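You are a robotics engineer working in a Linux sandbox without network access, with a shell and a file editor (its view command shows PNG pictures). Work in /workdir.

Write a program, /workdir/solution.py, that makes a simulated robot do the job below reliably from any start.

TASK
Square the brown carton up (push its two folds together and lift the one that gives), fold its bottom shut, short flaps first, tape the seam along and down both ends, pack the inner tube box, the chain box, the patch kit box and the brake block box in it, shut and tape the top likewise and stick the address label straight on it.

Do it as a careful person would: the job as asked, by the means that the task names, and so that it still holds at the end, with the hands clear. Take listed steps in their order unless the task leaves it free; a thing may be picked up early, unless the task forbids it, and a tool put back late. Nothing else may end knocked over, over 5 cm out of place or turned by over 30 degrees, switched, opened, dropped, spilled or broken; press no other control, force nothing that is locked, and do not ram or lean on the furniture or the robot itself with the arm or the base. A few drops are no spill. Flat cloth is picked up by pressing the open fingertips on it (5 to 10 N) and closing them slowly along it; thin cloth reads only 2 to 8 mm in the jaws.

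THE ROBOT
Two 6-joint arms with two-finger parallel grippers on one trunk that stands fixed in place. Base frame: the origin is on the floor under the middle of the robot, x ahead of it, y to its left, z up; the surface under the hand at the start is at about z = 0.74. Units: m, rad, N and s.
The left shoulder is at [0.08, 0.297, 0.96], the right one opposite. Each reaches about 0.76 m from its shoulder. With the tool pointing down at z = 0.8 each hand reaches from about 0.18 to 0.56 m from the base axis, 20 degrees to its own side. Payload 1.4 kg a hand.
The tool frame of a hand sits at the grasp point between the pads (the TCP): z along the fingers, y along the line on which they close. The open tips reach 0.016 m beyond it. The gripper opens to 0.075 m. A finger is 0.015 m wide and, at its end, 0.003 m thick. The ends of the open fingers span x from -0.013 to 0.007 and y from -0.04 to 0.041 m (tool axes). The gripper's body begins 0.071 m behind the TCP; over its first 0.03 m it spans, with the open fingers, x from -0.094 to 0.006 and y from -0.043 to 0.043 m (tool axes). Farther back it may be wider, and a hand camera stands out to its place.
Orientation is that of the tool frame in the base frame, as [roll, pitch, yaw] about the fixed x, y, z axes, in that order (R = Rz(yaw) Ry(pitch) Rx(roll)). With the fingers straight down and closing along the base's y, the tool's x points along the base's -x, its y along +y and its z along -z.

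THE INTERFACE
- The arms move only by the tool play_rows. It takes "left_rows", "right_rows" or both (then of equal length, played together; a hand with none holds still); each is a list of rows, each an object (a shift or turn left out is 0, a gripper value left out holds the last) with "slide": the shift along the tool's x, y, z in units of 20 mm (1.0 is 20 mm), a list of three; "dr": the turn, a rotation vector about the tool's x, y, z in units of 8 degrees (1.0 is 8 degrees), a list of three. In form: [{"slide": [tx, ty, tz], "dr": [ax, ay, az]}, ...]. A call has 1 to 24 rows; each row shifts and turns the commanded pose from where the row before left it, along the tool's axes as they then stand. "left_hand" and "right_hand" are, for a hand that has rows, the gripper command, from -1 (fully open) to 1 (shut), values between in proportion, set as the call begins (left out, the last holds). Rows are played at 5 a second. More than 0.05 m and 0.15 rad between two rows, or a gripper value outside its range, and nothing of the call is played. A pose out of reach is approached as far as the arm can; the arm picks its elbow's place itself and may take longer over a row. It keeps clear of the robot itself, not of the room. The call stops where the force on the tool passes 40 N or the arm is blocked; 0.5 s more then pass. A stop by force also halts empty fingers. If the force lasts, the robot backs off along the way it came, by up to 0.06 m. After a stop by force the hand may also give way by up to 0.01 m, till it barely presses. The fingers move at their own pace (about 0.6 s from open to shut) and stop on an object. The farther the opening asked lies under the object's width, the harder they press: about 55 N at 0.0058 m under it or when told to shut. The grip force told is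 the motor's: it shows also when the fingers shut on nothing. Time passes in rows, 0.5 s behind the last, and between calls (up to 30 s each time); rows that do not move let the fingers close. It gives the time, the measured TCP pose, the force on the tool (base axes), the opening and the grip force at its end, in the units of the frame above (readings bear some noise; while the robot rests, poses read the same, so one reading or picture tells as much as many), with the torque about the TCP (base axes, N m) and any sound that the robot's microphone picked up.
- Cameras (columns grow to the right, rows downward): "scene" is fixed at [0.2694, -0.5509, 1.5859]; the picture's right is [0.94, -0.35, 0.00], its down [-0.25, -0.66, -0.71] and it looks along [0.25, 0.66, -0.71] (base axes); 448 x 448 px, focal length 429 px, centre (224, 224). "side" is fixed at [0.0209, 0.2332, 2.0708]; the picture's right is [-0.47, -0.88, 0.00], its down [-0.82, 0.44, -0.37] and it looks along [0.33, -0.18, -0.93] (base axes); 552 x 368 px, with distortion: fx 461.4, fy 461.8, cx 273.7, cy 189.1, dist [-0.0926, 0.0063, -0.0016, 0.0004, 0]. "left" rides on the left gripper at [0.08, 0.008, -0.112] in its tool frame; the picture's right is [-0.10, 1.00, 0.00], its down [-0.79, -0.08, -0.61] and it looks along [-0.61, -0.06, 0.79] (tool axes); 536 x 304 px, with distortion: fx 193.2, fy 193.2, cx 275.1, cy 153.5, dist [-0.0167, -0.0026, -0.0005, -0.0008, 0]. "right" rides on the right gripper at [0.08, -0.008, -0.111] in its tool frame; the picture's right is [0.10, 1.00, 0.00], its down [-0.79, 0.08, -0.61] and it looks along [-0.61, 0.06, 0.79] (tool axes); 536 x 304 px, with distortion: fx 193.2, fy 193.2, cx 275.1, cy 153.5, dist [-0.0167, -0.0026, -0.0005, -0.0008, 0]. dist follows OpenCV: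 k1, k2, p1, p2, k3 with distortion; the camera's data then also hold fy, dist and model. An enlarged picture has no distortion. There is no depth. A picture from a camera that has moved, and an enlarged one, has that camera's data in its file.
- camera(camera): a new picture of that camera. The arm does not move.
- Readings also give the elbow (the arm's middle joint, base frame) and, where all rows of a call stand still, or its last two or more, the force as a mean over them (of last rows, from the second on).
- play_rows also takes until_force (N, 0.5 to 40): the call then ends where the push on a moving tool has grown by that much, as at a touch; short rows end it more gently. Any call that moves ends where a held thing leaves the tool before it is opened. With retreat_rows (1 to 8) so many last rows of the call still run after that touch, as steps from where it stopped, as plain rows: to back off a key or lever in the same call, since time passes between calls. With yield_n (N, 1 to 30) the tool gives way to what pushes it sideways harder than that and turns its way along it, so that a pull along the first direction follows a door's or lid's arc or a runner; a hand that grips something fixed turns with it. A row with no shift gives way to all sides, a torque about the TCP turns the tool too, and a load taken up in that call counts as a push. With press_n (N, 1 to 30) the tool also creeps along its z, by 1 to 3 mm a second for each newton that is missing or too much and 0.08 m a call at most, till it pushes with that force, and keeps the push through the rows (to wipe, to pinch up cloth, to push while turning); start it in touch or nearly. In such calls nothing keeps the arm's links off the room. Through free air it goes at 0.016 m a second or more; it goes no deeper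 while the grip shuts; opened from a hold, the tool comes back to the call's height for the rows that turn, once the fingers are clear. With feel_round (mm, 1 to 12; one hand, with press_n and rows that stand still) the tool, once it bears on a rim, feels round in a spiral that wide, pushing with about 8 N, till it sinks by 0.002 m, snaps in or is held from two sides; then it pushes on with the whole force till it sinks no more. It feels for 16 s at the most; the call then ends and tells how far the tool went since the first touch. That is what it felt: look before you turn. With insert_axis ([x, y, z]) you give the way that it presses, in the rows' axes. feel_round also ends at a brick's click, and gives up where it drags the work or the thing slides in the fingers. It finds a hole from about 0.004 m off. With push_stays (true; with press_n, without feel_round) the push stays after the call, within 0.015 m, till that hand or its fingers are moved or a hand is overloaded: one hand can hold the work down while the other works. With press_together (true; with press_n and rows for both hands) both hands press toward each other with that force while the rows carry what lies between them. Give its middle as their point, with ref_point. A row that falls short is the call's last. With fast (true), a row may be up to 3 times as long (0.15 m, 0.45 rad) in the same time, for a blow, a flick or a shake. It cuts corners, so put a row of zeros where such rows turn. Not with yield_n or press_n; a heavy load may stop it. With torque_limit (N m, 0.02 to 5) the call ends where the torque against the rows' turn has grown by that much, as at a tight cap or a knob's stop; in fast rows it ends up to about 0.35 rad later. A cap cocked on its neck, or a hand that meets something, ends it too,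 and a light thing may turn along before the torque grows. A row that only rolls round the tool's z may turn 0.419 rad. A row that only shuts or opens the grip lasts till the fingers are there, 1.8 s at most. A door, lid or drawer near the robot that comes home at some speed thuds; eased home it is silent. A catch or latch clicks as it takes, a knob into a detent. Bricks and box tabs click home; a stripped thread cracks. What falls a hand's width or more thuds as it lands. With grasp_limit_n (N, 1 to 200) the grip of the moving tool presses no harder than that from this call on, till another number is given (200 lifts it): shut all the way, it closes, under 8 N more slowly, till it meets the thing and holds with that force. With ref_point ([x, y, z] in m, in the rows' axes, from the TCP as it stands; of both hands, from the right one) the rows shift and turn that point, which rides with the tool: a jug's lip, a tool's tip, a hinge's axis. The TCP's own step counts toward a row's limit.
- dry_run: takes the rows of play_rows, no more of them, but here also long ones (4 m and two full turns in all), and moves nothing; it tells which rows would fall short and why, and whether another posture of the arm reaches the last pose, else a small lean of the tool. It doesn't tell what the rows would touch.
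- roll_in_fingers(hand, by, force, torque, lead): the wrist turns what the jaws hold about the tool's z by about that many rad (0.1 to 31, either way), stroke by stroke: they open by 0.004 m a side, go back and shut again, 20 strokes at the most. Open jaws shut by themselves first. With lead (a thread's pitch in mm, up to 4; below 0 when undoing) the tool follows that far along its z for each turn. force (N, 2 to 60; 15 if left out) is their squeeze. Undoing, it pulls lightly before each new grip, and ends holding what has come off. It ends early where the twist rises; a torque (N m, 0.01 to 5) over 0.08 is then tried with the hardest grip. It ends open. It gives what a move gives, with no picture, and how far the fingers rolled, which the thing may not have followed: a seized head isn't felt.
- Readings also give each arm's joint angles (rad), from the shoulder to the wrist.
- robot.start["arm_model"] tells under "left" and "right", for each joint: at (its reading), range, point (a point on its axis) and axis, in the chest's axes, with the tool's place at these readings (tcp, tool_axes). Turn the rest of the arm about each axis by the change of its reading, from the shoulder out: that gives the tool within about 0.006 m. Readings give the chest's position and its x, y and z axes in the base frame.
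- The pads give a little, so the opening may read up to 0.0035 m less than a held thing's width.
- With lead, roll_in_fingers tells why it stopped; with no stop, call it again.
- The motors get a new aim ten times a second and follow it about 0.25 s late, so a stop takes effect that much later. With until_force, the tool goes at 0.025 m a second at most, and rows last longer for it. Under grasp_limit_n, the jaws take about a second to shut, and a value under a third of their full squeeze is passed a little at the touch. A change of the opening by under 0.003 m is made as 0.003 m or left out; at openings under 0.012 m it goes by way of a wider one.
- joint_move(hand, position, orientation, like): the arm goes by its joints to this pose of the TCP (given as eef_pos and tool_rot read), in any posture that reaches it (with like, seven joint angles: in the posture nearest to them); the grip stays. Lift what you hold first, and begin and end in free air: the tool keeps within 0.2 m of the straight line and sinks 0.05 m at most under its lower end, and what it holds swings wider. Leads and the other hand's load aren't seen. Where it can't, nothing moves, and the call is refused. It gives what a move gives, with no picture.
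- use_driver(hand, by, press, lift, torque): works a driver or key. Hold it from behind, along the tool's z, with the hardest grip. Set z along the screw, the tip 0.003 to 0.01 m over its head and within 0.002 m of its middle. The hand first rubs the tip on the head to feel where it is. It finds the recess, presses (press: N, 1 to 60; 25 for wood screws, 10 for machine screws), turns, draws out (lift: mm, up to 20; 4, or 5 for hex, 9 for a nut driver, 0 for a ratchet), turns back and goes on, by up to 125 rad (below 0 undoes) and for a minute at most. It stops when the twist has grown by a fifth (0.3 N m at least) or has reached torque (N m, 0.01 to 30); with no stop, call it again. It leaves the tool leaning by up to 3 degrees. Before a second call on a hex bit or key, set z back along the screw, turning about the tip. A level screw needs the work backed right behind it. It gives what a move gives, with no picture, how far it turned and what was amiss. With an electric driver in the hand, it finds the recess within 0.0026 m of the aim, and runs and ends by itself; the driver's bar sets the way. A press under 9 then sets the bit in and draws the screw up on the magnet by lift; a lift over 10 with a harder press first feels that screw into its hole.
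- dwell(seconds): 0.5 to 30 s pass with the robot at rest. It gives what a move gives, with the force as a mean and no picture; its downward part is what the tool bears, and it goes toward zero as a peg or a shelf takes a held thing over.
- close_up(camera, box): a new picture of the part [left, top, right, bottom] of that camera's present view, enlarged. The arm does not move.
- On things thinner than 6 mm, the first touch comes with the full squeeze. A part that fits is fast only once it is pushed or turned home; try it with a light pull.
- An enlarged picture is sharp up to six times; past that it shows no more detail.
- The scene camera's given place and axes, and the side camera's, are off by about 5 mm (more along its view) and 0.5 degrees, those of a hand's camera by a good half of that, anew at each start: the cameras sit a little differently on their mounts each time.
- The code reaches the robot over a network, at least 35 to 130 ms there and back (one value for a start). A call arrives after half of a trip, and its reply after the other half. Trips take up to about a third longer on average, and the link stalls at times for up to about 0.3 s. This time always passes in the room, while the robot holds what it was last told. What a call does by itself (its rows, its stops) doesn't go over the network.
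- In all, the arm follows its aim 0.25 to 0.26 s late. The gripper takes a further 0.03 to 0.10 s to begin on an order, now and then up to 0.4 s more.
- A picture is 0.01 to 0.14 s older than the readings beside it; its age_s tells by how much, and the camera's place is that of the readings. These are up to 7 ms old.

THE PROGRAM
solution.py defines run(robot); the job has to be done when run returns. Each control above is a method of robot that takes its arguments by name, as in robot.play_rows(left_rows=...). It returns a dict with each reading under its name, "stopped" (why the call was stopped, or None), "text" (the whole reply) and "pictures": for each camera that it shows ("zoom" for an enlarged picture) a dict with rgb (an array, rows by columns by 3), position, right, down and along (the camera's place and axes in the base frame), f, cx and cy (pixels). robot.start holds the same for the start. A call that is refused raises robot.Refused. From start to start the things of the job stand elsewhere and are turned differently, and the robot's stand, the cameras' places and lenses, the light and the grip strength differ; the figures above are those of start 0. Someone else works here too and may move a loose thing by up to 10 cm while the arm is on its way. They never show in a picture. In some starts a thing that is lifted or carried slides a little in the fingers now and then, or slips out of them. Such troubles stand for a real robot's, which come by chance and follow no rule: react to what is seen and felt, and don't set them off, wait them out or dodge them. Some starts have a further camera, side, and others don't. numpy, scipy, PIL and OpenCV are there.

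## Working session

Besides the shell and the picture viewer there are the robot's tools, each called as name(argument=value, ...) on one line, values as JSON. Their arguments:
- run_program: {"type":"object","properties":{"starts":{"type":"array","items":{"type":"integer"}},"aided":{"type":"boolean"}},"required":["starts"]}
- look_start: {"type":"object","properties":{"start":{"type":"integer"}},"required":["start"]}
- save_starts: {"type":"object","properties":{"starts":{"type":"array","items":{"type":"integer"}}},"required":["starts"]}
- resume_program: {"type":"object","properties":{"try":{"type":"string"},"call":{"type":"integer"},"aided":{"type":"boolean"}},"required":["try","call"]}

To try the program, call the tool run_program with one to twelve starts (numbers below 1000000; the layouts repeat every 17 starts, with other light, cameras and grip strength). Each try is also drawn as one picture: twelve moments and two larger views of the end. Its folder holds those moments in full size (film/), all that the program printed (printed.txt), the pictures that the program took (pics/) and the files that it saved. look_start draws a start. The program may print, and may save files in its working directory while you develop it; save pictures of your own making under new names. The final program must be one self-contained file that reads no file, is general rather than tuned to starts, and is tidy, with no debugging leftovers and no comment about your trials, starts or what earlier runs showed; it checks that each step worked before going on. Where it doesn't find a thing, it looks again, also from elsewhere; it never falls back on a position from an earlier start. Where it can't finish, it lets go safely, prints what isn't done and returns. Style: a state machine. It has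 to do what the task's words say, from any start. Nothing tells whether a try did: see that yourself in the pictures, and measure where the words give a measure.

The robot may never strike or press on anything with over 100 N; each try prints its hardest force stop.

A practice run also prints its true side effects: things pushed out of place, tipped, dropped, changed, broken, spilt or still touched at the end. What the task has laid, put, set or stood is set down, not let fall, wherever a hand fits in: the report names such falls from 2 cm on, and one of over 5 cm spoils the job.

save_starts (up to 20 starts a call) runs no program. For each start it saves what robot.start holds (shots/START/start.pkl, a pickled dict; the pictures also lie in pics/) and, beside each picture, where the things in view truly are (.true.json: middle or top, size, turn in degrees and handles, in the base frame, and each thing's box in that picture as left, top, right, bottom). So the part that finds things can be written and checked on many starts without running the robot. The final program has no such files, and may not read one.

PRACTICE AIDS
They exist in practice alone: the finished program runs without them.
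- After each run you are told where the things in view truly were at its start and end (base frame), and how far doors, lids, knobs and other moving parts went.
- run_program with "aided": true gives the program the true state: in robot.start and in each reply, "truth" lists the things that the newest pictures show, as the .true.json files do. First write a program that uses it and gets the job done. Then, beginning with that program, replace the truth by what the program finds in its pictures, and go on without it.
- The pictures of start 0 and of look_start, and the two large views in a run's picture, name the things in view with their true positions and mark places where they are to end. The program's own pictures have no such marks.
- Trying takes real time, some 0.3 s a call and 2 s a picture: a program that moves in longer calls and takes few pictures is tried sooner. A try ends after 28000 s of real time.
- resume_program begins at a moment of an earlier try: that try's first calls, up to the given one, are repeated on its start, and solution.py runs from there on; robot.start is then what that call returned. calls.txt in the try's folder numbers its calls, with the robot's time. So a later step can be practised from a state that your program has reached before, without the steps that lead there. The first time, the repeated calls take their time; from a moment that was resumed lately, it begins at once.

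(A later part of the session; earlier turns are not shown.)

```bash
cd /workdir; cat src/00_head.py src/10_arm.py src/40_motion.py
```

```text
"""Squares up, folds, tapes, packs and labels a carton with two soft-jointed arms.

The file has five layers: arm geometry, models of the things on the table, posture
planning and motion, vision, and the state machine that does the job.
"""
from collections import Counter, namedtuple
from contextlib import suppress
from copy import copy
from functools import lru_cache
from itertools import cycle, product

import cv2
import numpy as np
from scipy.ndimage import maximum_filter1d
from scipy.spatial.transform import Rotation

DEG = np.pi / 180
TABLE = 0.74
AHEAD, LEFT, UP = np.eye(3)
ZERO = np.zeros(3)
DOWN = np.diag([-1.0, 1.0, -1.0])


class Trouble(Exception):
    """A step did not work out; the state machine decides what to do next."""


class Slip(Trouble):
    """A held thing has slid in the fingers, or out of them."""


def vec(*parts):
    return np.array(parts, float)


def norm(v):
    return np.linalg.norm(v, axis=-1)


def unit(v):
    return v / norm(v)[..., None]


def dot(a, b):
    return np.sum(a * b, axis=-1)


def rotation(vector):
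    vector = np.asarray(vector, float)
    return Rotation.from_rotvec(vector.reshape(-1, 3)).as_matrix().reshape(vector.shape + (3,))


def rotation_vector(matrix):
    return Rotation.from_matrix(matrix).as_rotvec()


def turn(axis, degrees):
    return rotation(np.asarray(degrees, float)[..., None] * DEG * axis)


def heading(degrees):
    return turn(UP, degrees) @ AHEAD


def bearing(v):
    return np.arctan2(v[1], v[0]) / DEG


def wrap(degrees, period=360):
    return (degrees + period / 2) % period - period / 2


def axes_from(z, x):
    """The right-handed frame with this z axis and an x axis as near to x as can be."""
    z = unit(z)
    x = unit(x - z * dot(z, x)[..., None])
    return np.stack(np.broadcast_arrays(x, np.cross(z, x), z), -1)


def grid(*ranges):
    """Every combination of the ranges, as one flat array for each."""
    return [part.ravel() for part in np.meshgrid(*ranges, indexing='ij')]


# ---------------------------------------------------------------- arm geometry

LOWER = vec(-2.58, -1.536, 0.035, -1.536, -1.536, -2.059)
UPPER = vec(2.58, 2.059, 3.054, 1.536, 1.536, 2.059)
UPPER_ARM, FOREARM, ELBOW_SET, WRIST_LINK = 0.264, 0.2523, 0.2402, 0.0741
WRIST_TO_TCP = vec(0.044, 0, 0.1662)
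STIFFNESS = vec(250, 200, 200, 10, 11, 10)           # of the servos, N m / rad
FRICTION = vec(1.2, 2.0, 2.0, 0.3, 0.2, 0.2)         # N m
SAG = vec(0, 0.0004, 0.0014, 0.006, 0.006, 0)        # give that the motors cannot read, rad / N m
LEAD = vec(0.1, 0.25, 0.2, 0.9, 0.7, 0.7) * DEG      # command ahead of a moving joint, for friction
LEVERS = vec(0.4, 0.4, 0.4, 0.2, 0.2, 0.1)           # about how far each joint moves the hand, m / rad
OPEN = 0.075
TIP = vec(0, 0, 0.016)
TIP_CORNERS = np.array([[x, y, 0.016] for x in (0.006, -0.010) for y in (-0.003, 0.003)])

# Spheres (x, y, z, radius) that fill the hand, in tool axes; a finger's y counts from its pad.
FINGER_SPHERES = np.array([
    [0.002, 0.004, -0.004, 0.005], [-0.022, 0.003, -0.004, 0.005],
    [-0.002, 0.009, -0.024, 0.010], [-0.025, 0.008, -0.024, 0.009], [-0.043, 0.004, -0.024, 0.006],
    [-0.006, 0.013, -0.044, 0.014], [-0.035, 0.013, -0.044, 0.014], [-0.063, 0.005, -0.044, 0.007],
    [-0.010, 0.018, -0.060, 0.018], [-0.040, 0.018, -0.060, 0.018], [-0.080, 0.008, -0.062, 0.012]])
HAND_SPHERES = np.array(
    [[x, y, -0.086, 0.019] for x in (-0.078, -0.044, -0.01) for y in (-0.026, 0.026)]
    + [[x, 0, -0.116, 0.009] for x in np.linspace(-0.002, 0.064, 7)]
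    + [[-0.044, 0, z, 0.033] for z in (-0.12, -0.16)] + [[0.086, y, -0.12, 0.019] for y in (-0.014, 0.014)])
LINK_RADII = vec(0.032, 0.036, 0.05, 0.038, 0.044, 0.044, 0.044, 0.044, 0.046, 0.035, 0.035)

Chain = namedtuple('Chain', 'position axes joint_axes joint_points')
Aim = namedtuple('Aim', 'point axes at force', defaults=(ZERO, ZERO))
Aim.__doc__ = 'The tool point `at` is to lie at `point`, and push there with `force`.'


class Arm:
    """One arm: its kinematics, how its readings are off, and what it was last told."""

    def __init__(self, name):
        self.name = name
        self.side = 1 if name == 'left' else -1
        self.base = vec(0.06, 0.3 * self.side, 0.96)
        self.offset = np.zeros(6)       # true joint angles less their readings
        self.shift = np.zeros(3)        # true place of the arm less its nominal one
        self.opening = OPEN
        self.cargo = np.zeros((0, 4))   # spheres of what the hand carries, in tool axes
        self.weight = (0.0, ZERO)       # its weight and centre
        self.read = self.sent = self.wanted = self.aim = None
        self.lead = np.zeros(6)
        self.trim = np.zeros(6)

    def chain(self, q):
        """Forward kinematics of the nominal arm, for any stack of joint vectors."""
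        q = np.moveaxis(q, -1, 0)[..., None]
        out = np.cos(q[0]) * AHEAD + np.sin(q[0]) * LEFT
        across = np.cross(UP, out)

        def ray(angle):
            return out * np.sin(angle) + UP * np.cos(angle)

        shoulder = self.base + 0.02 * out
        elbow = shoulder + UPPER_ARM * ray(q[1])
        cuff = elbow + FOREARM * ray(q[1] + q[2] - ELBOW_SET)
        link = ray(q[1] + q[2] + q[3])
        wrist = cuff + WRIST_LINK * link
        under = np.cross(across, link)
        z = link * np.cos(q[4]) + across * np.sin(q[4])
        x = under * np.cos(q[5]) + np.cross(z, under) * np.sin(q[5])
        axes = np.stack([x, np.cross(z, x), z], -1)
        return Chain(wrist + axes @ WRIST_TO_TCP, axes,
                     np.stack([UP + 0 * out, across, across, across, -under, z], -2),
                     np.stack([self.base + 0 * out, shoulder, elbow, cuff, wrist, wrist], -2))

    def joints(self, position, axes):
        """Inverse kinematics of the nominal arm; out of reach, the elbow comes out straight."""
        reach = position - axes @ WRIST_TO_TCP - self.base
        out = unit(reach * vec(1, 1, 0))
        across = np.cross(UP, out)
        x, z = axes[..., 0], axes[..., 2]
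        pitch = (np.arctan2(dot(z, out), z[..., 2]) + 0.5) % (2 * np.pi) - 0.5
        link = out * np.sin(pitch)[..., None] + UP * np.cos(pitch)[..., None]
        under = np.cross(across, link)
        cuff = reach - WRIST_LINK * link
        far, high = dot(cuff, out) - 0.02, cuff[..., 2]
        bend = np.arccos(np.clip(
            (far ** 2 + high ** 2 - UPPER_ARM ** 2 - FOREARM ** 2) / (2 * UPPER_ARM * FOREARM), -1, 1))
        shoulder = np.arctan2(far, high) - np.arctan2(FOREARM * np.sin(bend), UPPER_ARM + FOREARM * np.cos(bend))
        return np.stack([np.arctan2(out[..., 1], out[..., 0]), shoulder, bend + ELBOW_SET,
                         pitch - shoulder - bend - ELBOW_SET, np.arcsin(np.clip(dot(z, across), -1, 1)),
                         np.arctan2(dot(np.cross(under, x), z), dot(under, x))], -1)

    def weight_torque(self, q):
        """The torque of the arm's own weight on each joint."""
        chain = self.chain(q)
        _, shoulder, elbow, cuff, wrist, _ = np.moveaxis(chain.joint_points, -2, 0)
        z = chain.axes[..., 2]
        centres = np.stack([shoulder, (shoulder + elbow) / 2, (elbow + cuff) / 2,
                            wrist + 0.05 * chain.joint_axes[..., 4, :], wrist + 0.03 * z, wrist + 0.09 * z], -2)
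        beyond = np.triu(np.ones((6, 6))) * vec(0, 1.47, 0.98, 0.47, 0.35, 0.6) * 9.81
        moment = beyond @ centres - beyond.sum(1)[:, None] * chain.joint_points
        return dot(chain.joint_axes, np.cross(UP, moment))

    def true_joints(self, reading):
        return reading + self.offset + SAG * self.weight_torque(reading)

    def reading_for(self, q):
        return q - self.offset - SAG * self.weight_torque(q)

    def solve(self, aim):
        return self.joints(aim.point - dot(aim.axes, aim.at[..., None, :]) - self.shift, aim.axes)

    def aim_of(self, q, at=ZERO):
        chain = self.chain(q)
        return Aim(chain.position + self.shift + chain.axes @ at, chain.axes, at)

    def raised(self):
        """The aim at which the hand is up and out of the way."""
        return self.aim_of(vec(0, -25, 80, 80, 0, 0) * DEG)

    def measured(self, at=ZERO):
        """Where a tool point truly is now."""
        return self.aim_of(self.true_joints(self.read), at)

    def levers(self, q, at):
        """Rows: how a tool point moves with each joint; also the torque of a push there."""
        chain = self.chain(q)
        point = chain.position + dot(chain.axes, at[..., None, :])
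        return np.cross(chain.joint_axes, point[..., None, :] - chain.joint_points)

    def load_torque(self, q):
        return self.levers(q, self.weight[1]) @ (self.weight[0] * UP)

    def command_for(self, aim):
        """The joint command under which the servos hold this aim, its push and the load."""
        q = self.solve(aim)
        torque = dot(self.levers(q, aim.at), aim.force[..., None, :]) + self.load_torque(q)
        return self.reading_for(q) + torque * (1 / STIFFNESS + SAG)

    def push(self, at=TIP):
        """The force with which a tool point pushes, from how far the joints trail their command."""
        q = self.true_joints(self.read)
        torque = STIFFNESS * (self.sent - self.read) - self.load_torque(q)
        return np.linalg.lstsq(self.levers(q, at) / FRICTION[:, None], torque / FRICTION, rcond=None)[0]

    def load(self, hold, spheres, weight, balance):
        """Note a thing in the hand; the hold, its spheres and its point of balance are in the thing's frame."""
        self.cargo = np.c_[(spheres[:, :3] - hold.point) @ hold.axes + hold.at, spheres[:, 3]]
        self.weight = (weight, (balance - hold.point) @ hold.axes + hold.at)

    def unload(self):
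        self.cargo, self.weight = np.zeros((0, 4)), (0.0, ZERO)

    def spheres(self, q, opening=None):
        """Centres and radii of spheres that fill the arm, the hand and its cargo."""
        gap = vec(0, (self.opening if opening is None else opening) / 2, 0, 0)
        hand = np.vstack([FINGER_SPHERES + gap, (FINGER_SPHERES + gap) * vec(1, -1, 1, 1), HAND_SPHERES, self.cargo])
        chain = self.chain(q)
        _, shoulder, elbow, cuff, wrist, _ = np.moveaxis(chain.joint_points, -2, 0)
        motor = chain.joint_axes[..., 4, :]
        knuckle = elbow + 0.09 * np.cross(unit(cuff - elbow), chain.joint_axes[..., 1, :])
        links = [wrist + 0.03 * motor, wrist + 0.067 * motor, (wrist + cuff) / 2 + 0.037 * motor]
        links += [cuff + (knuckle - cuff) * part for part in (0, 0.2, 0.4, 0.6, 0.8)]
        links += [elbow + (shoulder - elbow) * part for part in (0, 0.3, 0.6)]
        centres = chain.position[..., None, :] + hand[:, :3] @ np.swapaxes(chain.axes, -1, -2)
        return np.concatenate([centres, np.stack(links, -2)], -2) + self.shift, np.r_[hand[:, 3], LINK_RADII]


def joint_slack(command):
    """How far a joint command stays from the nearest stop or from a straight elbow."""
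    return np.minimum(np.minimum(command - LOWER, UPPER - command).min(-1), command[..., 2] - ELBOW_SET - 0.2)


# ---------------------------------------------------------------- motion

def shifted(aim, shift, force=ZERO):
    return aim._replace(point=aim.point + shift, force=force)


def blend(a, b, part):
    """The aim that lies this part of the way from a to b, with b's tool point going straight."""
    start = a.point + a.axes @ (b.at - a.at)
    return Aim(start + (b.point - start) * part, a.axes @ rotation(rotation_vector(a.axes.T @ b.axes) * part),
               b.at, a.force + (b.force - a.force) * part)


class Hands:
    """Turns aims in true coordinates into rows for the robot, and keeps track of the replies."""

    def __init__(self, robot):
        self.robot = robot
        self.left, self.right = self.arms = Arm('left'), Arm('right')
        self.reply, self.sounds = None, ''
        self.caution = 0.0      # how much farther than usual the arms keep apart, after the robot has objected
        self.note(robot.start)
        for arm in self.arms:
            self.restart(arm)

    def other(self, arm):
        return self.right if arm is self.left else self.left

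    def note(self, reply):
        self.reply = reply
        self.sounds += reply['text'].partition('heard:')[2].partition('\n')[0]
        for arm in self.arms:
            axes = Rotation.from_euler('xyz', reply[arm.name + '_tool_rot']).as_matrix()
            arm.read = arm.joints(np.array(reply[arm.name + '_eef_pos']), axes)

    def listen(self):
        """What has been heard since this was last asked."""
        sounds, self.sounds = self.sounds, ''
        return sounds

    def width(self, arm):
        return self.reply[arm.name + '_gripper_width']

    def bites(self, arm):
        """Whether something keeps the jaws wider than they were told to be."""
        return self.width(arm) > arm.opening + 0.001

    @staticmethod
    def restart(arm):
        """Take the measured pose as the commanded one, as the robot does after a stop."""
        arm.sent = arm.wanted = arm.read
        arm.aim = arm.measured()
        arm.lead, arm.trim = np.zeros(6), np.zeros(6)

    def hold_still(self, *arms):
        """Command the poses that arms have come to, since after a fault the last command is not known."""
        for arm in arms:
            with suppress(self.robot.Refused):
                self.note(self.robot.joint_move(hand=arm.name, position=list(self.reply[arm.name + '_eef_pos']),
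                                                orientation=list(self.reply[arm.name + '_tool_rot'])))
            self.restart(arm)

    @staticmethod
    def row(arm, aim):
        """The row that takes an arm on to the next aim."""
        wanted = arm.command_for(aim)
        arm.trim = arm.trim * np.exp(-np.abs(wanted + arm.trim - arm.wanted).max() / 0.5)
        wanted = wanted + arm.trim
        arm.lead = np.clip(arm.lead + 5 * (wanted - arm.wanted), -LEAD, LEAD)
        sent = np.clip(wanted + arm.lead, LOWER + 0.01, UPPER - 0.01)
        old, new = arm.chain(arm.sent), arm.chain(sent)
        arm.aim, arm.wanted, arm.sent = aim, wanted, sent
        return {'slide': ((new.position - old.position) @ old.axes / 0.02).tolist(),
                'dr': (rotation_vector(old.axes.T @ new.axes) / (8 * DEG)).tolist()}

    def play(self, ways, options):
        """Play a row for each aim, in one call; tell what went wrong, if anything."""
        rows = {arm.name + '_rows': [self.row(arm, aim) for aim in way] for arm, way in ways.items()}
        try:
            self.note(self.robot.play_rows(**rows, **options))
        except self.robot.Refused as refusal:
            return str(refusal)
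        return self.reply['stopped'] or ' '.join(line for line in self.reply['text'].splitlines() if 'out of reach' in line)

    def move(self, paths, step=0.025, grip=None, rest=0, **options):
        """Take the arms through their aims side by side, at most `step` metres a row."""
        grip = grip or {}
        paths = {arm: path if isinstance(path, list) else [path] for arm, path in paths.items()}
        paths = {**{arm: [arm.aim] for arm in grip}, **paths}
        ways = {arm: [arm.aim] for arm in paths}
        for i in range(max(map(len, paths.values()))):
            goals = {arm: path[min(i, len(path) - 1)] for arm, path in paths.items()}
            count = 1
            for arm, goal in goals.items():
                old = arm.chain(arm.command_for(ways[arm][-1]) if i else arm.sent)
                new = arm.chain(arm.command_for(goal) + (0 if i else arm.trim + arm.lead))
                angle = norm(rotation_vector(old.axes.T @ new.axes))
                count = max(count, int(np.ceil(max(norm(new.position - old.position) / step,
                                                   angle / min(0.085, 7 * step)))))
            for arm, goal in goals.items():
                ways[arm] += [blend(ways[arm][-1], goal, k / count) for k in range(1, count + 1)]
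        ways = {arm: way[1:] + way[-1:] * rest for arm, way in ways.items()}
        for arm, opening in grip.items():
            arm.opening = opening
            options[arm.name + '_hand'] = float(np.clip(1 - 2 * opening / OPEN, -1, 1))
        for first in range(0, max(map(len, ways.values())), 24):
            fault = self.play({arm: way[first:first + 24] for arm, way in ways.items()}, options)
            if fault and 'this posture; short by 0.0 m' in fault:     # the tool has only been leant a little
                aims = {arm: arm.aim for arm in ways}
                self.hold_still(*ways)
                fault = self.play({arm: [blend(arm.aim, aim, 0.5), aim] for arm, aim in aims.items()}, {})
            if fault:
                self.caution += 0.012 * ('other arm' in fault)
                self.hold_still(*self.arms)
                raise (Slip if 'left the tool' in fault else Trouble)(f'a move was cut short: {fault}')

    def settle(self, *arms, within=0.0015, tries=3):
        """Trim away what friction has left between the aim and the tool, except along its push."""
        for _ in range(tries):
            unsettled = []
            for arm in arms:
                q = arm.solve(arm.aim)
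                levers = arm.levers(q, arm.aim.at)
                error = q - arm.true_joints(arm.read) + SAG * (levers @ arm.aim.force + arm.load_torque(q))
                if arm.aim.force.any():
                    along = levers @ arm.aim.force
                    error -= along / STIFFNESS * (along @ error) / (along @ (along / STIFFNESS))
                if norm(error @ levers) > within or np.abs(error).max() > 10 * within:
                    arm.trim = arm.trim + 0.8 * np.clip(error, -0.04, 0.04)
                    unsettled.append(arm)
            if not unsettled:
                return
            self.move({arm: arm.aim for arm in unsettled})

    def grip(self, arm, opening, force=200):
        """Open or shut the jaws where they are, and give the width that they come to."""
        self.move({}, grip={arm: opening}, rest=3 if force == 200 else 7, grasp_limit_n=force)
        return self.width(arm)

    def feel_table(self, aims):
        """Set shut fingertips on the table; give, for each hand, by how much its height reads too great."""
        def lowest(aim):
            return (aim.point + (TIP_CORNERS - aim.at) @ aim.axes.T)[:, 2].min() - TABLE

        aims = {arm: shifted(aim, -lowest(aim) * UP) for arm, aim in aims.items()}
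        self.move({arm: [shifted(aim, 0.006 * UP), shifted(aim, -0.003 * UP, -3 * UP), shifted(aim, -0.002 * UP, -UP)]
                   for arm, aim in aims.items()}, step=0.008)
        return {arm: lowest(arm.measured()) for arm in aims}

    def feel_ahead(self, arm, direction, reach, step):
        """Creep along a direction until the tool stays two steps behind its aim; give how far it got."""
        start = arm.aim
        for way in np.arange(2 * step, reach + step / 2, step):
            self.move({arm: shifted(start, way * direction)})
            reached = (arm.measured(start.at).point - start.point) @ direction
            if way - reached > 2 * step:
                break
        return reached

    def spheres_of_other(self, arm):
        other = self.other(arm)
        sweep = sweep_of(other, other.true_joints(other.read), other.sent)
        return sweep._replace(radii=sweep.radii + self.caution)

    def travel(self, arm, goal, blocks, opening=None, rest=0):
        """Take one arm through free air to an aim; the jaws narrow before it sets out, or widen when it is there."""
        if opening is not None and opening < arm.opening:
            self.grip(arm, opening)
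        q, path = arm.solve(arm.aim), []
        if room_of(arm, arm.solve(goal), arm.command_for(goal), [], self.spheres_of_other(arm)) < -0.008:
            raise Trouble(f'the {arm.name} arm would run into the robot')
        for stop in find_route(arm, q, arm.solve(goal), blocks, self.spheres_of_other(arm)):
            count = int(np.ceil(np.abs(stop - q).max() / 0.17 + 1e-9))
            path += [arm.aim_of(q + (stop - q) * k / count) for k in range(1, count + 1)]
            q = stop
        if norm(arm.command_for(goal) - arm.command_for(arm.aim)) > 1e-4:
            self.move({arm: path[:-1] + [goal]}, step=0.04, rest=rest)
        if opening is not None and opening > arm.opening:
            self.grip(arm, opening)
```

```bash
cd /workdir; cat src/20_things.py src/50_vision.py
```

```text
# ---------------------------------------------------------------- the things on the table

Block = namedtuple('Block', 'centre axes half margin', defaults=(0.0,))

BOARD = 0.0035                  # thickness of the card
LENGTH, WIDTH = 0.22, 0.16      # of the carton, inside
FLAP = 0.0795
SHORT_SIDES, LONG_SIDES = (0, 2), (1, 3)
TOP, BOTTOM = 1, -1


class Carton:
    """Four walls hinged into a tube, with a flap at both ends of each.

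    Its x axis runs along the long walls and its z axis from bottom to top. The sides are
    numbered round z from the short wall at +x. The corner angle is 0 when flat, 90 when square.
    """

    def __init__(self, centre, axes, corner, flaps=None):
        self.centre, self.axes, self.corner = centre, axes, corner
        self.flaps = dict(flaps or {(side, end): 0.0 for side in range(4) for end in (TOP, BOTTOM)})

    def changed(self, centre=None, axes=None, corner=None, flaps=()):
        return Carton(self.centre if centre is None else centre, self.axes if axes is None else axes,
                      self.corner if corner is None else corner, {**self.flaps, **dict(flaps)})

    def wall(self, side):
        """A wall as a block whose x axis points outward and whose z axis points to the top."""
        slant = heading(180 - self.corner)
        if side in SHORT_SIDES:
            middle, out, half = LENGTH / 2 * AHEAD, np.cross(slant, UP), vec(BOARD / 2, WIDTH / 2, 0.047)
        else:
            middle, out, half = WIDTH / 2 * slant, LEFT, vec(BOARD / 2, LENGTH / 2, 0.0507)
        sign = 1 if side < 2 else -1
        return Block(self.centre + sign * self.axes @ (middle + BOARD / 2 * out),
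                     self.axes @ axes_from(UP, sign * out), half)

    def hinge(self, side, end):
        wall = self.wall(side)
        return wall.centre + end * wall.half[2] * wall.axes[:, 2]

    def flap(self, side, end, angle=None):
        """A flap as a block whose x axis points out of its outer face and whose z axis to its free edge."""
        wall = self.wall(side)
        axes = axes_from(end * wall.axes[:, 2], wall.axes[:, 0])
        axes = axes @ turn(LEFT, -(self.flaps[side, end] if angle is None else angle))
        return Block(self.hinge(side, end) + FLAP / 2 * axes[:, 2], axes,
                     vec(BOARD / 2, wall.half[1] - 0.002, FLAP / 2))

    def blocks(self):
        return [self.wall(side) for side in range(4)] + [self.flap(*key) for key in self.flaps]

    def corners(self):
        return np.vstack([corners_of(block) for block in self.blocks()])

    def resting(self, gap=0.0):
        """The same carton with its lowest point this far over the table."""
        return self.changed(self.centre + (TABLE + gap - self.corners()[:, 2].min()) * UP)

    def at(self, place, course):
        """The same carton slid to a place on the table and turned so that it runs along this bearing."""
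        return self.changed(vec(*place[:2], self.centre[2]), turn(UP, course - self.course()) @ self.axes)

    def tipped(self, angle):
        return self.changed(axes=turn(self.along(), angle) @ self.axes).resting()

    def toward(self, goal, part):
        return self.at(self.centre + (goal.centre - self.centre) * part,
                       self.course() + wrap(goal.course() - self.course()) * part)

    def bent(self, sides, angle):
        """The same carton with these of its upper flaps at another angle."""
        return self.changed(flaps={(side, self.upper_end()): angle for side in sides})

    def squared(self):
        """The standing carton once its short flaps have pushed it square; both pairs of walls give alike."""
        return self.changed(axes=self.axes @ turn(UP, (90 - self.corner) / 2), corner=90) if self.upper_end() else self

    def course(self):
        return bearing(self.along()) % 360

    def left_side(self):
        """The short side that is nearer to the left arm."""
        return 0 if self.axes[:, 0] @ heading(110) > 0 else 2

    def side_of(self, arm):
        """The short side that is nearer to an arm."""
        return self.left_side() if arm.side > 0 else 2 - self.left_side()

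    def along(self):
        """The direction of the long walls, toward the left arm."""
        return unit(self.axes[:, 0] * vec(1, 1, 0)) * (1 - self.left_side())

    def upper_end(self):
        """TOP or BOTTOM, or 0 while the carton lies on a wall."""
        return int(round(self.axes[2, 2]))

    def is_loose(self):
        """Whether no flap is bent in far enough to keep the walls square."""
        return max(self.flaps.values()) < 35

    def is_shut(self, angle=80):
        """Whether the carton stands with both upper long flaps bent in by more than this."""
        return self.upper_end() and min(self.flaps[side, self.upper_end()] for side in LONG_SIDES) > angle

    def lid(self):
        """The outer face of the upper end once that is shut, with x along the seam."""
        return Block(self.centre + (0.0507 + BOARD / 2) * UP, axes_from(UP, self.along()),
                     vec(LENGTH / 2 + BOARD, WIDTH / 2 + BOARD, 0))

    def floor(self):
        """The inside of the shut bottom of the upright carton, with x along the seam."""
        return Block(vec(*self.centre[:2], TABLE + 2 * BOARD), self.lid().axes, vec(LENGTH / 2, WIDTH / 2, 0))

    def holds(self, point):
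        """Whether a point lies in or over the upright carton."""
        floor = self.floor()
        return self.upper_end() == TOP and all((np.abs((point - floor.centre) @ floor.axes) < floor.half + 0.012)[:2])


def corners_of(block):
    return block.centre + (np.stack(grid(*[(-1, 1)] * 3), -1) * block.half) @ block.axes.T


def moved(thing, old, new):
    """A block that has gone along with something as that went from its old pose to its new one."""
    change = new.axes @ old.axes.T
    return thing._replace(centre=new.centre + change @ (thing.centre - old.centre), axes=change @ thing.axes)


def apart(a, b):
    """About how far the edges of a thing lie apart in two of its poses."""
    return norm(a.centre - b.centre) + 0.1 * norm(rotation_vector(a.axes.T @ b.axes))


# The tape gun's frame: x from the handle toward the roller, z along the roller.
GUN_HALF = vec(0.1535, 0.0625, 0.029)
GUN_WEIGHT = 2.2
ROLL, ROLL_RADIUS = vec(0.037, 0.01, 0), 0.053
ROLLER, ROLLER_RADIUS = vec(0.1415, -0.0495, 0), 0.012
HANDLE, HANDLE_HALF = vec(-0.088, -0.017, 0), vec(0.064, 0.011, 0.014)
GUN_SPHERES = np.array([[*(ROLL + 0.028 * heading(angle)), 0.027] for angle in range(0, 360, 60)]
                       + [[-0.135, -0.017, 0, 0.02], [-0.1, -0.017, 0, 0.02], [0.11, -0.03, 0, 0.024]]
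                       + [[*(ROLLER + side * UP), ROLLER_RADIUS] for side in (-0.02, 0.02)])

# The boxes, as they are to lie in the frame of the carton's floor: two stacks of two.
SLOTS = {'inner tube box': Block(vec(-0.053, 0, 0.021), np.eye(3), vec(0.055, 0.026, 0.021)),
         'chain box': Block(vec(0.062, 0, 0.015), np.eye(3), vec(0.044, 0.027, 0.015)),
         'patch kit box': Block(vec(-0.06, 0, 0.054), np.eye(3), vec(0.034, 0.02, 0.012)),
         'brake block box': Block(vec(0.059, 0, 0.045), np.eye(3), vec(0.03, 0.021, 0.015))}
BOX_WEIGHTS = dict(zip(SLOTS, (1.3, 2.5, 0.3, 0.5)))

# The label's frame: x along its long side, from the end that stands out of the feeder.
LABEL_HALF, LABEL_HEIGHT = vec(0.057, 0.038, 0.0002), TABLE + 0.075
LABEL_SPHERES = np.array([[x, y, z, 0.022] for x, z in ((-0.02, 0), (0.015, -0.04)) for y in (-0.02, 0.02)])
FEEDER_HALF, SIGN_HALF = vec(0.059, 0.06, 0.036), vec(0.002, 0.21, 0.16)

LEVEL = np.eye(3)
ORIGIN = Block(ZERO, LEVEL, ZERO)
TABLE_SIZE = vec(0.65, 1.2)
TABLE_TOP = Block(vec(0.7, 0, TABLE - 0.1), LEVEL, vec(0.7, 1, 0.1), 0.003)
TRUNK = [Block(vec(0.02, 0, 0.825), LEVEL, vec(0.137, 0.45, 0.027), 0.015),
         Block(vec(0.02, 0, 0.875), LEVEL, vec(0.1, 0.37, 0.03), 0.015),
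         Block(vec(-0.05, 0, 1.2), LEVEL, vec(0.027, 0.027, 0.5), 0.02)]
# Where things may stand before anything has been looked at: on the table, at its back and at its ends.
UNSEEN = TRUNK + [TABLE_TOP._replace(margin=0.1), Block(vec(0.8, 0, TABLE), LEVEL, vec(0.22, 1, 0.23)),
                  Block(vec(0.7, 0.49, 1), LEVEL, vec(0.5, 0.1, 1)), Block(vec(0.7, -0.65, 1), LEVEL, vec(0.5, 0.1, 1))]


def gun_blocks(gun):
    parts = [Block(ROLL, turn(UP, angle), vec(0.05, 0.029, 0.029), 0.003) for angle in (0, 60, 120)]
    parts += [Block(vec(0.11, -0.028, 0), turn(UP, -30), vec(0.052, 0.018, 0.029), 0.003),
              Block(HANDLE, LEVEL, HANDLE_HALF, 0.002)]
    return [moved(part, ORIGIN, gun) for part in parts]


def load_of(name, thing):
    """Spheres that fill a carried thing, its weight, and its point of balance."""
    if name == 'gun':
        return GUN_SPHERES, GUN_WEIGHT, ROLL
    if name == 'label':
        return LABEL_SPHERES, 0, ZERO
    return np.c_[corners_of(ORIGIN._replace(half=thing.half - 0.008)), np.full(8, 0.012)], BOX_WEIGHTS[name], ZERO


def blocks_of(name, thing):
    if name == 'carton':
        return thing.blocks()
    return gun_blocks(thing) if name == 'gun' else [thing._replace(margin=0.01 if name == 'sign' else 0.004)]


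class World:
    """Where the things on the table were last seen, by name; what is held, packed or stuck on is left out."""

    def __init__(self):
        self.things = {}
        self.walls = []
        self.table_edge = None

    @property
    def carton(self):
        return self.things['carton']

    def all_but(self, *names):
        """The obstacles on and round the table, without these things."""
        return TRUNK + self.walls + [block for name, thing in self.things.items() if name not in names
                                     for block in blocks_of(name, thing)]

    def clutter(self):
        return self.all_but('carton')

    def around(self):
        return [TABLE_TOP] + self.clutter()

    def everything(self):
        return [TABLE_TOP] + self.all_but()

    def has_room_for(self, carton, gap=0.012):
        """Whether the carton would stand firmly on the table and clear of everything else."""
        lattice = np.stack(grid((0,), np.linspace(-1, 1, 9), np.linspace(-1, 1, 4)), -1)
        points = np.vstack([block.centre + (lattice * block.half) @ block.axes.T for block in carton.blocks()])
        return carton.centre[0] > self.table_edge + 0.075 and clearance(points, 0, self.clutter()) > gap


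# ---------------------------------------------------------------- pictures

# Colours as (warmth, greenness, lightness); the first two count from the card's, the last from the table's.
PALETTE = {'card': (0, 0, 0.1), 'wood': (-0.23, -0.02, 0), 'plaster': (-0.35, -0.04, 0.25),
           'white': (-0.42, -0.05, 0.7), 'dark': (-0.42, -0.05, -0.6), 'blue': (-1.05, -0.09, -0.1),
           'green': (-0.45, 0.33, 0), 'yellow': (0.5, 0.32, 0), 'red': (0.4, -0.37, 0),
           'tape': (0.42, 0.06, 0), 'orange': (0.72, -0.03, 0.1)}

Look = namedtuple('Look', 'parts evidence creased printed', defaults=(False, False))
Look.__doc__ = "How a thing shows: its blocks at a pose, and how much each colour speaks for it."
Edges = namedtuple('Edges', 'index pixels across')


def evidence(**weights):
    return vec(*[weights.get(name, -1) for name in PALETTE])


def colours_of(rgb):
    red, green, blue = np.moveaxis(np.log(cv2.GaussianBlur(np.float32(rgb), (0, 0), 0.7) + 8), -1, 0)
    return np.stack([red - blue, green - (red + blue) / 2, (red + green + blue) / 3], -1)


def tint_of(colours):
    """The colour of card to a camera, from where the peaks of card, wood and grey things lie."""
    warmth = max(np.arange(0.3, 0.68, 0.01), key=lambda card: sum(
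        np.sum(np.abs(colours[:, 0] - card - PALETTE[name][0]) < 0.03) ** 0.5 for name in ('card', 'wood', 'dark')))
    return np.median(colours[np.abs(colours[:, 0] - warmth) < 0.05], 0) * vec(1, 1, 0)


def depths(origin, rays, blocks):
    """How far along each ray the first of the blocks lies."""
    nearest, rays = np.full(len(rays), np.inf), np.float32(rays.T)
    for block in blocks:
        slope = 1 / (np.float32(block.axes.T) @ rays + 1e-12)
        middle, half = np.float32((block.centre - origin) @ block.axes)[:, None], np.float32(block.half)[:, None]
        enter, leave = (middle * slope - half * np.abs(slope)).max(0), (middle * slope + half * np.abs(slope)).min(0)
        nearest = np.where((enter > 0) & (enter < leave), np.minimum(enter, nearest), nearest)
    return nearest


@lru_cache(maxsize=None)
def edge_pattern(half):
    """Points on the longer edges of a block, each followed by the direction of its edge."""
    rows, spacing = [], np.clip(max(half) / 8, 0.006, 0.03)
    for axis in np.flatnonzero(np.array(half) > 0.004):
        count = int(np.ceil(2 * half[axis] / spacing))
        points = np.stack(grid((2 * np.arange(count) + 1) / count - 1, (-1, 1), (-1, 1)), -1)
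        rows += [[*point, *LEVEL[axis]] for point in np.roll(points, axis, 1) * half]
    return np.array(rows)


def edges_of(blocks):
    patterns = [(block, edge_pattern(tuple(block.half))) for block in blocks]
    return (np.vstack([block.centre + pattern[:, :3] @ block.axes.T for block, pattern in patterns]),
            np.vstack([pattern[:, 3:] @ block.axes.T for block, pattern in patterns]))


def pose_in(data):
    return Block(vec(*data['position']), axes_from(vec(*data['along']), vec(*data['right'])), ZERO)


class Camera:
    """The scene camera, or the one on an arm's hand."""

    def __init__(self, name, data, arm=None):
        self.name, self.arm = name, arm
        self.mount = arm and moved(pose_in(data), Block(*arm.chain(arm.read)[:2], ZERO), ORIGIN)
        self.error = np.zeros(6)    # shift and turn on its mount
        self.tint = None


class Picture:
    """A picture, where it was taken from, and what of it the arms hide."""

    STRIDE = 4

    def __init__(self, camera, data, hands):
        self.camera, arm = camera, camera.arm
        self.focal, self.middle = vec(data['f'], data.get('fy', data['f'])), vec(data['cx'], data['cy']) - 0.5
        lens = np.r_[np.c_[np.diag(self.focal), self.middle], [UP]]
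        self.colours = colours_of(cv2.undistort(data['rgb'], lens, np.array(data.get('dist', np.zeros(5)))))
        self.size = vec(*self.colours.shape[1::-1])
        self.given = pose_in(data)
        self.reading = arm and arm.joints(*moved(ORIGIN, camera.mount, self.given)[:2])
        self.place()
        self.lattice = np.stack(grid(*(np.arange(0, size, self.STRIDE) for size in self.size)), -1)
        self.arms = self.arm_depths(hands)
        self.shares = self.image = self.outline = self.cover = None

    def place(self):
        """Work out the camera's true pose from the present calibration."""
        camera, pose = self.camera, self.given
        if camera.arm:
            pose = moved(camera.mount, ORIGIN, Block(*camera.arm.aim_of(camera.arm.true_joints(self.reading))[:3]))
        self.pose = moved(Block(camera.error[:3], rotation(camera.error[3:]), ZERO), ORIGIN, pose)

    def project(self, points):
        local = (points - self.pose.centre) @ self.pose.axes
        return self.middle + self.focal * local[..., :2] / np.maximum(local[..., 2:], 1e-3), local[..., 2]

    def rays(self, pixels):
        return ((pixels - self.middle) / self.focal) @ self.pose.axes[:, :2].T + self.pose.axes[:, 2]

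    def depths(self, pixels, blocks):
        return depths(self.pose.centre, self.rays(pixels), blocks)

    def arm_depths(self, hands):
        rays, nearest = self.rays(self.lattice), np.full(len(self.lattice), 9.0)
        length = norm(rays)
        for arm in hands.arms:
            centres, radii = arm.spheres(arm.true_joints(arm.read), hands.width(arm))
            for centre, radius in zip(centres - self.pose.centre, radii + 0.005):
                along = rays @ centre / length
                inside = radius ** 2 - centre @ centre + along ** 2
                enter = (along - np.sqrt(np.abs(inside))) / length
                nearest = np.where((inside > 0) & (enter > 0.02), np.minimum(enter, nearest), nearest)
        return nearest

    def attend(self, look, others):
        """Get ready to look for a thing that these other blocks may hide."""
        if self.shares is None:
            colours = self.colours - np.float32(self.camera.tint)
            colours[..., 2] -= np.median(np.r_[colours[np.abs(colours[..., 0] + 0.17) < 0.13][::7, 2], 4.6])
            colours = np.moveaxis(colours, -1, 0)
            gaps = np.stack([sum((weight * (part - value)) ** 2 for part, value, weight in zip(colours, colour, (1, 1.5, 0.2)))
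                             for colour in PALETTE.values()])
            self.shares = (gaps + 1e-4) ** -2
            self.shares /= self.shares.sum(0)
        self.image = np.tensordot(np.float32(look.evidence), self.shares, 1)
        self.outline = self.image + 0.6 * look.printed * self.shares[list(PALETTE).index('white')]
        self.cover = np.minimum(self.arms, self.depths(self.lattice, others))

    def shows(self, pixels, depth):
        cell = np.clip(np.rint(pixels / self.STRIDE), 0, (self.size - 1) // self.STRIDE).astype(int)
        cover = self.cover.reshape(int(np.ceil(self.size[0] / self.STRIDE)), -1)[cell[..., 0], cell[..., 1]]
        return (depth > 0.02) & (depth < cover) & np.all((pixels > 1) & (pixels < self.size - 2), -1)

    @staticmethod
    def sample(image, pixels):
        return cv2.remap(image, np.float32(pixels), None, cv2.INTER_LINEAR, borderMode=cv2.BORDER_REPLICATE)

    def evidence_at(self, points):
        pixels, depth = self.project(points)
        return self.sample(self.image, pixels) * self.shows(pixels, depth)

    def agreement(self, blocks, point):
        """The areas within the blocks' outline that speak for and against them, as if they lay at this point."""
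        votes = self.image[::self.STRIDE, ::self.STRIDE].T.ravel()[self.depths(self.lattice, blocks) < self.cover]
        depth = max(self.project(point)[1], 0.6 * norm(point - self.pose.centre))
        return vec(votes[votes > 0].sum(), -votes[votes < 0].sum()) * (self.STRIDE * depth / self.focal[0]) ** 2

    def match(self, blocks, reach, creased):
        """Find the blocks' edges in the picture, within a reach (in metres) of where they should be."""
        points, ways = edges_of(blocks)
        pixels, depth = self.project(points)
        index = np.flatnonzero(self.shows(pixels, depth) & (depth < self.depths(pixels, blocks) + 0.002))
        pixels, depth = pixels[index], depth[index]
        along = unit(self.project(points[index] + 1e-3 * ways[index])[0] - pixels + 1e-9)
        across = along[:, ::-1] * vec(1, -1)
        if not len(index):
            return Edges(index, pixels, across)
        before, behind = (np.isfinite(self.depths(pixels + side * across, blocks)) for side in (-1, 1))
        outward, radius = before * 1.0 - behind, np.maximum(reach * self.focal[0] / depth, 3.5)
        places = np.linspace(-1.4, 1.4, 43)
        lines = pixels[:, None] + (radius[:, None] * places)[..., None] * across[:, None]
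        offsets = places[:, None] - places[6:-6]
        kernel = -offsets * np.exp(-(offsets / 0.22) ** 2)
        kernel /= np.abs(kernel).sum(0) / 2

        def steps(image):
            return np.mean([self.sample(image, lines + side * along[:, None]) for side in (-1.5, 0, 1.5)], 0) @ kernel

        light = np.tanh(np.abs(steps(self.colours[..., 2])) / 0.25)
        strength = np.maximum(outward[:, None] * steps(self.outline), 0) * (0.6 + light)
        strength += light * (outward == 0)[:, None] * (creased and reach < 0.013)
        best = np.argmax(strength * (1 - 0.4 * places[6:-6] ** 2), 1)
        near = strength ** 4 * (np.abs(np.arange(31) - best[:, None]) <= 2) + 1e-12
        found = (strength[np.arange(len(best)), best] > 0.3) & (best > 0) & (best < 30)
        pixels = pixels + (radius * (near @ places[6:-6]) / near.sum(1))[:, None] * across
        return Edges(index[found], pixels[found], (across * depth[:, None] / self.focal[0])[found])


def fit(model, spread, pictures, reaches, creased):
    """The parameters at which the edges of a model's blocks lie on those in the pictures.

    The spread tells how far each parameter is likely to be from zero.
    """
    x, moves = np.zeros(np.count_nonzero(spread)), np.diag(spread)[spread > 0]

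    def misses(x):
        points = edges_of(model(x @ moves))[0]
        return np.concatenate([dot(picture.project(points[edges.index])[0] - edges.pixels, edges.across)
                               for picture, edges in zip(pictures, found)])

    for reach in reaches:
        blocks = model(x @ moves)
        found = [picture.match(blocks, reach, creased) for picture in pictures]
        miss, step = misses(x), 0 * x
        slopes = np.array([(misses(x + 0.01 * way) - miss) / 0.01 for way in np.eye(len(x))])
        for scale in reach * vec(1, 0.5, 0.25, 0.25, 0.25):
            weight = 0.25 / (scale ** 2 + (miss + step @ slopes) ** 2)
            step = np.linalg.solve(slopes * weight @ slopes.T + np.eye(len(x)), -slopes * weight @ miss - x)
        x = x + step
    return x @ moves
```

```bash
cd /workdir; cat src/30_plan.py; cat exp/drive.py | head -120
```

```text
# ---------------------------------------------------------------- posture planning

def clearance(centres, radii, blocks, others=None):
    """The least gap, less each block's margin, from a stack of sphere sets to blocks and other spheres."""
    least = np.full(centres.shape[:-2], 1.0)
    flat = centres.reshape(-1, 3).astype(np.float32)
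    for block in blocks:
        outside = np.abs((flat - np.float32(block.centre)) @ np.float32(block.axes)) - np.float32(block.half)
        x, y, z = outside.T
        gap = np.sqrt(np.maximum(x, 0) ** 2 + np.maximum(y, 0) ** 2 + np.maximum(z, 0) ** 2)
        gap += np.minimum(np.maximum(np.maximum(x, y), z), 0)
        least = np.minimum(least, (gap.reshape(centres.shape[:-1]) - radii).min(-1) - block.margin)
    if others is not None:
        places, sizes = np.float32(others[0]), np.float32(others[1])
        square = dot(flat, flat)[:, None] - 2 * flat @ places.T + dot(places, places)
        gap = (np.sqrt(np.maximum(square, 0)) - sizes).min(-1)
        least = np.minimum(least, (gap.reshape(centres.shape[:-1]) - radii).min(-1))
    return least


def room_of(arm, q, command, blocks, others, opening=None):
    """An arm's clearance as it truly stands, and as the robot reckons it from its commands."""
    true, radii = arm.spheres(q, opening)
    told = arm.spheres(command, opening)[0] - arm.shift
    return np.minimum(clearance(true, radii, blocks, others and (others.true, others.radii + 0.01)),
                      clearance(told, radii, TRUNK, others and (others.told, others.radii + 0.015)))


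def all_attitudes():
    """Tool frames spread over every direction from straight down to a little over level."""
    frames = []
    for lean in range(0, 106, 15):
        count = max(1, round(24 * np.sin(lean * DEG)))
        toward, roll = grid(np.arange(count) * 360 / count, np.arange(0, 360, 20))
        frames.append(turn(UP, toward) @ turn(LEFT, -lean) @ turn(UP, roll) @ DOWN)
    return np.concatenate(frames)


ATTITUDES = all_attitudes()
STEEP = ATTITUDES[ATTITUDES[:, 2, 2] < -0.85]
TIGHT = 50.0    # a plan that costs this much leaves no room for error, and is only taken for want of a better one
UNFIT = 5000.0  # one that costs this much breaks a joint stop or runs into something

Sweep = namedtuple('Sweep', 'true told radii')
Stage = namedtuple('Stage', 'aims blocks cost others', defaults=(0.0, None))
Stage.__doc__ = 'One waypoint: a stack of aims to choose from, the obstacles then, and a cost for each aim.'


def touch_aims(point, direction, attitudes=ATTITUDES, force=0.0):
    """Aims that put the leading corner of the shut fingertips on a point, pushing along a direction."""
    corner = TIP_CORNERS[np.argmax(direction @ attitudes @ TIP_CORNERS.T, -1)]
    return Aim(point, attitudes, corner, force * direction)


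def placed(aims, frame):
    """Aims that are given in a thing's own frame, in the base frame."""
    return Aim(frame.centre + aims.point @ frame.axes.T, frame.axes @ aims.axes, aims.at, aims.force @ frame.axes.T)


def carried(aim, old, new):
    """An aim that has gone along with a thing from its old pose to its new one."""
    return placed(Aim((aim.point - old.centre) @ old.axes, old.axes.T @ aim.axes, aim.at, aim.force @ old.axes), new)


def pick(aims, index):
    count = max(len(aims.axes) if aims.axes.ndim == 3 else 1, len(np.atleast_2d(aims.point)))
    return Aim(*(np.broadcast_to(part, (count,) + shape)[index]
                 for part, shape in zip(aims, ((3,), (3, 3), (3,), (3,)))))


def stack(aims):
    return Aim(*map(np.array, zip(*aims)))


def sweep_of(arm, q, command, opening=None):
    (true, radii), (told, _) = arm.spheres(q, opening), arm.spheres(command, opening)
    return Sweep(true.reshape(-1, 3), told.reshape(-1, 3) - arm.shift, np.resize(radii, true.size // 3))


def swept(arm, aims, opening=None):
    """The spheres of an arm at all these aims together."""
    return sweep_of(arm, arm.solve(stack(aims)), arm.command_for(stack(aims)), opening)


def posture_costs(arm, stage, opening=None):
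    """The joints for each aim of a stage, and a cost that grows near stops and obstacles."""
    q, command = np.atleast_2d(arm.solve(stage.aims), arm.command_for(stage.aims))
    slack = joint_slack(command)
    cost = 15 * np.maximum(0.3 - slack, 0) ** 2 + TIGHT * (slack < 0.03) + UNFIT * (slack < 0) + stage.cost
    worth = np.argsort(cost)[:max(20, np.sum(cost < UNFIT))]
    gap = np.full(len(q), -0.05)
    gap[worth] = room_of(arm, q[worth], command[worth], stage.blocks, stage.others, opening)
    return q, cost + 4000 * np.maximum(0.015 - gap, 0) ** 2 + TIGHT * (gap < 0) + UNFIT * (gap < -0.006)


def way_cost(arm, aims, blocks, opening=None, others=None):
    costs = posture_costs(arm, Stage(stack(aims), blocks, 0, others), opening)[1]
    return costs.max() + costs.mean()


def choose(arm, stages, opening=None, rigid=False):
    """The cheapest smooth run of aims, one from each stage (if rigid, the same one), and its cost."""
    solved = [posture_costs(arm, stage, opening) for stage in stages]
    if rigid:
        costs = np.array(np.broadcast_arrays(*(cost for _, cost in solved)))
        total = costs.max(0) + costs.mean(0)
        return [pick(stage.aims, total.argmin()) for stage in stages], total.min()
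    kept = [np.argsort(cost)[:400] for _, cost in solved]
    total, came_from = solved[0][1][kept[0]], []
    for i in range(1, len(stages)):
        before, after = solved[i - 1][0][kept[i - 1]], solved[i][0][kept[i]]
        change = dot(before, before)[:, None] - 2 * before @ after.T + dot(after, after)
        options = total[:, None] + 3 * change + 6 * change ** 2
        came_from.append(options.argmin(0))
        total = options.min(0) + solved[i][1][kept[i]]
    route = [total.argmin()]
    for links in came_from[::-1]:
        route.insert(0, links[route[0]])
    return [pick(stage.aims, keep[i]) for stage, keep, i in zip(stages, kept, route)], total.min()


def cheapest(plans):
    return min(plans, key=lambda pair: pair[1])


def best_of(plans, what):
    """The cheapest of some (plan, cost) pairs, provided that it can be carried out."""
    plan, cost = cheapest(plans)
    if cost >= UNFIT:
        raise Trouble(f'no posture serves to {what}')
    return plan


def search(options, rate, enough, most=30):
    """Rate (option, cost) pairs further, cheapest first, until one adds little enough; give the best pair."""
    best = (None, np.inf)
    for option, cost in sorted(options, key=lambda pair: pair[1])[:most]:
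        if best[1] <= cost + enough or best[0] and cost >= UNFIT:
            break
        plan, more = rate(option)
        best = cheapest([best, (plan, cost + more)])
    return best


def find_route(arm, start, goal, blocks, others):
    """Joint vectors that lead through free air from one posture to another, as far from things as they can."""
    def room(q):
        return room_of(arm, q, q - arm.offset, blocks, others)

    def length(a, b):
        return norm((b - a) * LEVERS)

    def free(a, b, count=13):
        """Whether the straight way in joint space keeps its distance; less will do near an end that has less."""
        a, b = np.broadcast_arrays(a, b)
        part, span = np.linspace(0, 1, count), length(a, b)[..., None]
        gaps = room(a[..., None, :] + (b - a)[..., None, :] * part[:, None])
        needed = [np.maximum(gap + 0.06 * away, np.minimum(gap + 0.3 * away, 0.004)) - 0.002
                  for gap, away in ((gaps[..., :1], span * part), (gaps[..., -1:], span * (1 - part)))]
        return np.all(gaps >= np.minimum(distance, np.minimum(*needed)), -1)

    def routes(spread):
        yield [goal]
        stops = start + (goal - start) * random.beta(0.6, 0.6, (500, 1)) + random.normal(0, spread, (500, 6)) / LEVERS
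        stops = stops[(joint_slack(arm.reading_for(stops)) > 0.1) & (length(stops, arm.solve(arm.aim_of(stops))) < 1e-6)]
        stops = stops[(room(stops) > distance + 0.008) & (stops[:, 1:4].sum(1) > 0.3)][:150]
        stops = stops[np.argsort(length(start, stops) + length(stops, goal))]
        firsts, lasts = free(start, stops), free(stops, goal)
        yield from ([stop, goal] for stop in stops[firsts & lasts])
        seconds = stops[lasts][:25]
        for first in stops[firsts][:12]:
            yield from ([first, second, goal] for second in seconds[free(first, seconds)][:3])

    random = np.random.default_rng(0)
    for distance, spread in [*product((0.026, 0.012), (0.03, 0.07, 0.14)), (0.012, 0.22)]:
        for route in routes(spread):
            if all(free(a, b, 3 + int(length(a, b) / 0.003)) for a, b in zip([start] + route, route)):
                return route
    raise Trouble(f'the {arm.name} arm has no free way')


def save_job(J,state):
    if MOCK: return
    r=J.hands.robot; J.hands.robot=None; keep={k:v for k,v in J.__dict__.items() if k not in('rises','hands','left','right','world','eyes')}; keep['held']={a.name:h for a,h in J.held.items()}
    pickle.dump(plain(dict(n=r.n,truth=r.truth,state=state,H=J.hands,W=J.world,E=eyes_state(J.eyes),J=keep)),open('state%d.pkl'%r.n,'wb')); J.hands.robot=r
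def make_job(robot,path=None):
    mock_eyes() if MOCK else watch_eyes()
    if not path: return Job(Spy(robot)),'survey'
    d=load_state(path); J=Job.__new__(Job); J.__dict__.update({'rises':cycle(FOLD_RISES),'seam':None,'track':0,'gun_ready':d['W'].things.get('gun'),'doubts':[],'passes':Counter(),**d['J']}); J.hands,J.world=d['H'],d['W']; J.left,J.right=J.hands.arms; J.held={getattr(J,a):h for a,h in J.held.items()}
    J.hands.sounds=''; J.hands.caution=0; J.hands.robot=r=Spy(robot,d['n']); r.truth={**d['truth'],**r.truth}; J.eyes=eyes_from(d['E'],J.hands,J.world); J.eyes.rg=np.random.default_rng(0)
    if d['state']=='tape' and not J.seam: J.seam=J.left.aim
    return J,d['state']
def drive(robot,path=None,until=None,count=199,state=None,hybrid=False,troubles=6,trace=False):
    global HYBRID; HYBRID=hybrid
    J,st=make_job(robot,path); state=getattr(J,state or st); visits=Counter(); left=[troubles]; roll=Job.roll; feel=Hands.feel_ahead
    if trace: trace_moves(J,trace)
    def _roll(s,places,*a):
        r=roll(s,places,*a)
        if MOCK: return vec(places[-1][0]+.012*(places[-1][3]==2.5),0,places[-1][1])
        log('   roll #%d'%s.hands.robot.n,np.round(places[-1],3),(r*1e3).round()); return r
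    def _feel(s,*a):
        if MOCK: return .016
        r=feel(s,*a); log('   felt %.1f'%(r*1e3)); return r
    Job.roll=_roll; Hands.feel_ahead=_feel; init=Trouble.__init__
    def _print(text):
        log('PRINT',text); MOCK or builtins.print(text[:150]); e=sys.exc_info()[1]
        if not isinstance(e,Trouble): return
        log('TROUBLE',e,'#%d'%J.hands.robot.n,[f.name+':%d'%f.lineno for f in traceback.extract_tb(e.__traceback__)[1:]]); left[0]-=1
        if 'posture' in str(e): log(*[w[:200] for w in WHY[-2:]],sep='\n')
        elif not MOCK: log(*[astr(J.hands,a) for a in J.hands.arms],sep='\n')
    globals()['print']=_print
    while state and count and left[0]>=0:
        key=state,len(J.taped),len(J.unpacked); visits[key]+=1
        if visits[key]>TRIES: state=J.finish
        log('=== #%d %s t=%.0f cpu=%.0f'%(J.hands.robot.n,state.__name__,J.hands.reply['time_s'],time.process_time()),cstr(J.world.carton) if MOCK and J.world.things else ''); count-=1; WHY.clear()
        try: state=J.attempt(state)
        except Exception:
            log(traceback.format_exc()); raise
        save_job(J,state and state.__name__)
        if state and state.__name__==until: break
    log('=== end #%d'%J.hands.robot.n)
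    return J

def trace_moves(J,name):
    move=Hands.move
    def _move(H,paths,step=.025,grip=None,rest=0,**o):
        if sys._getframe(1).f_code.co_name in('travel','settle','grip') or not paths: return move(H,paths,step,grip,rest,**o)
        paths={a:p if isinstance(p,list) else [p] for a,p in paths.items()}
        for i in range(max(map(len,paths.values()))):
            move(H,{a:p[min(i,len(p)-1)] for a,p in paths.items()},step,grip,rest,**o); J.eyes.close_up(J.world.carton.centre,.25); c=true_thing(H.robot.now,'carton',J.world.carton)
            log(' >%d'%H.robot.n,cstr(c),'tilt %.1f'%(c.axes[2,0]/DEG),'' if c.upper_end() else flat_frame(c).centre[:2],*['\n        '+astr(H,a) for a in paths if a.aim.force.any()])
    Hands.move=_move
```

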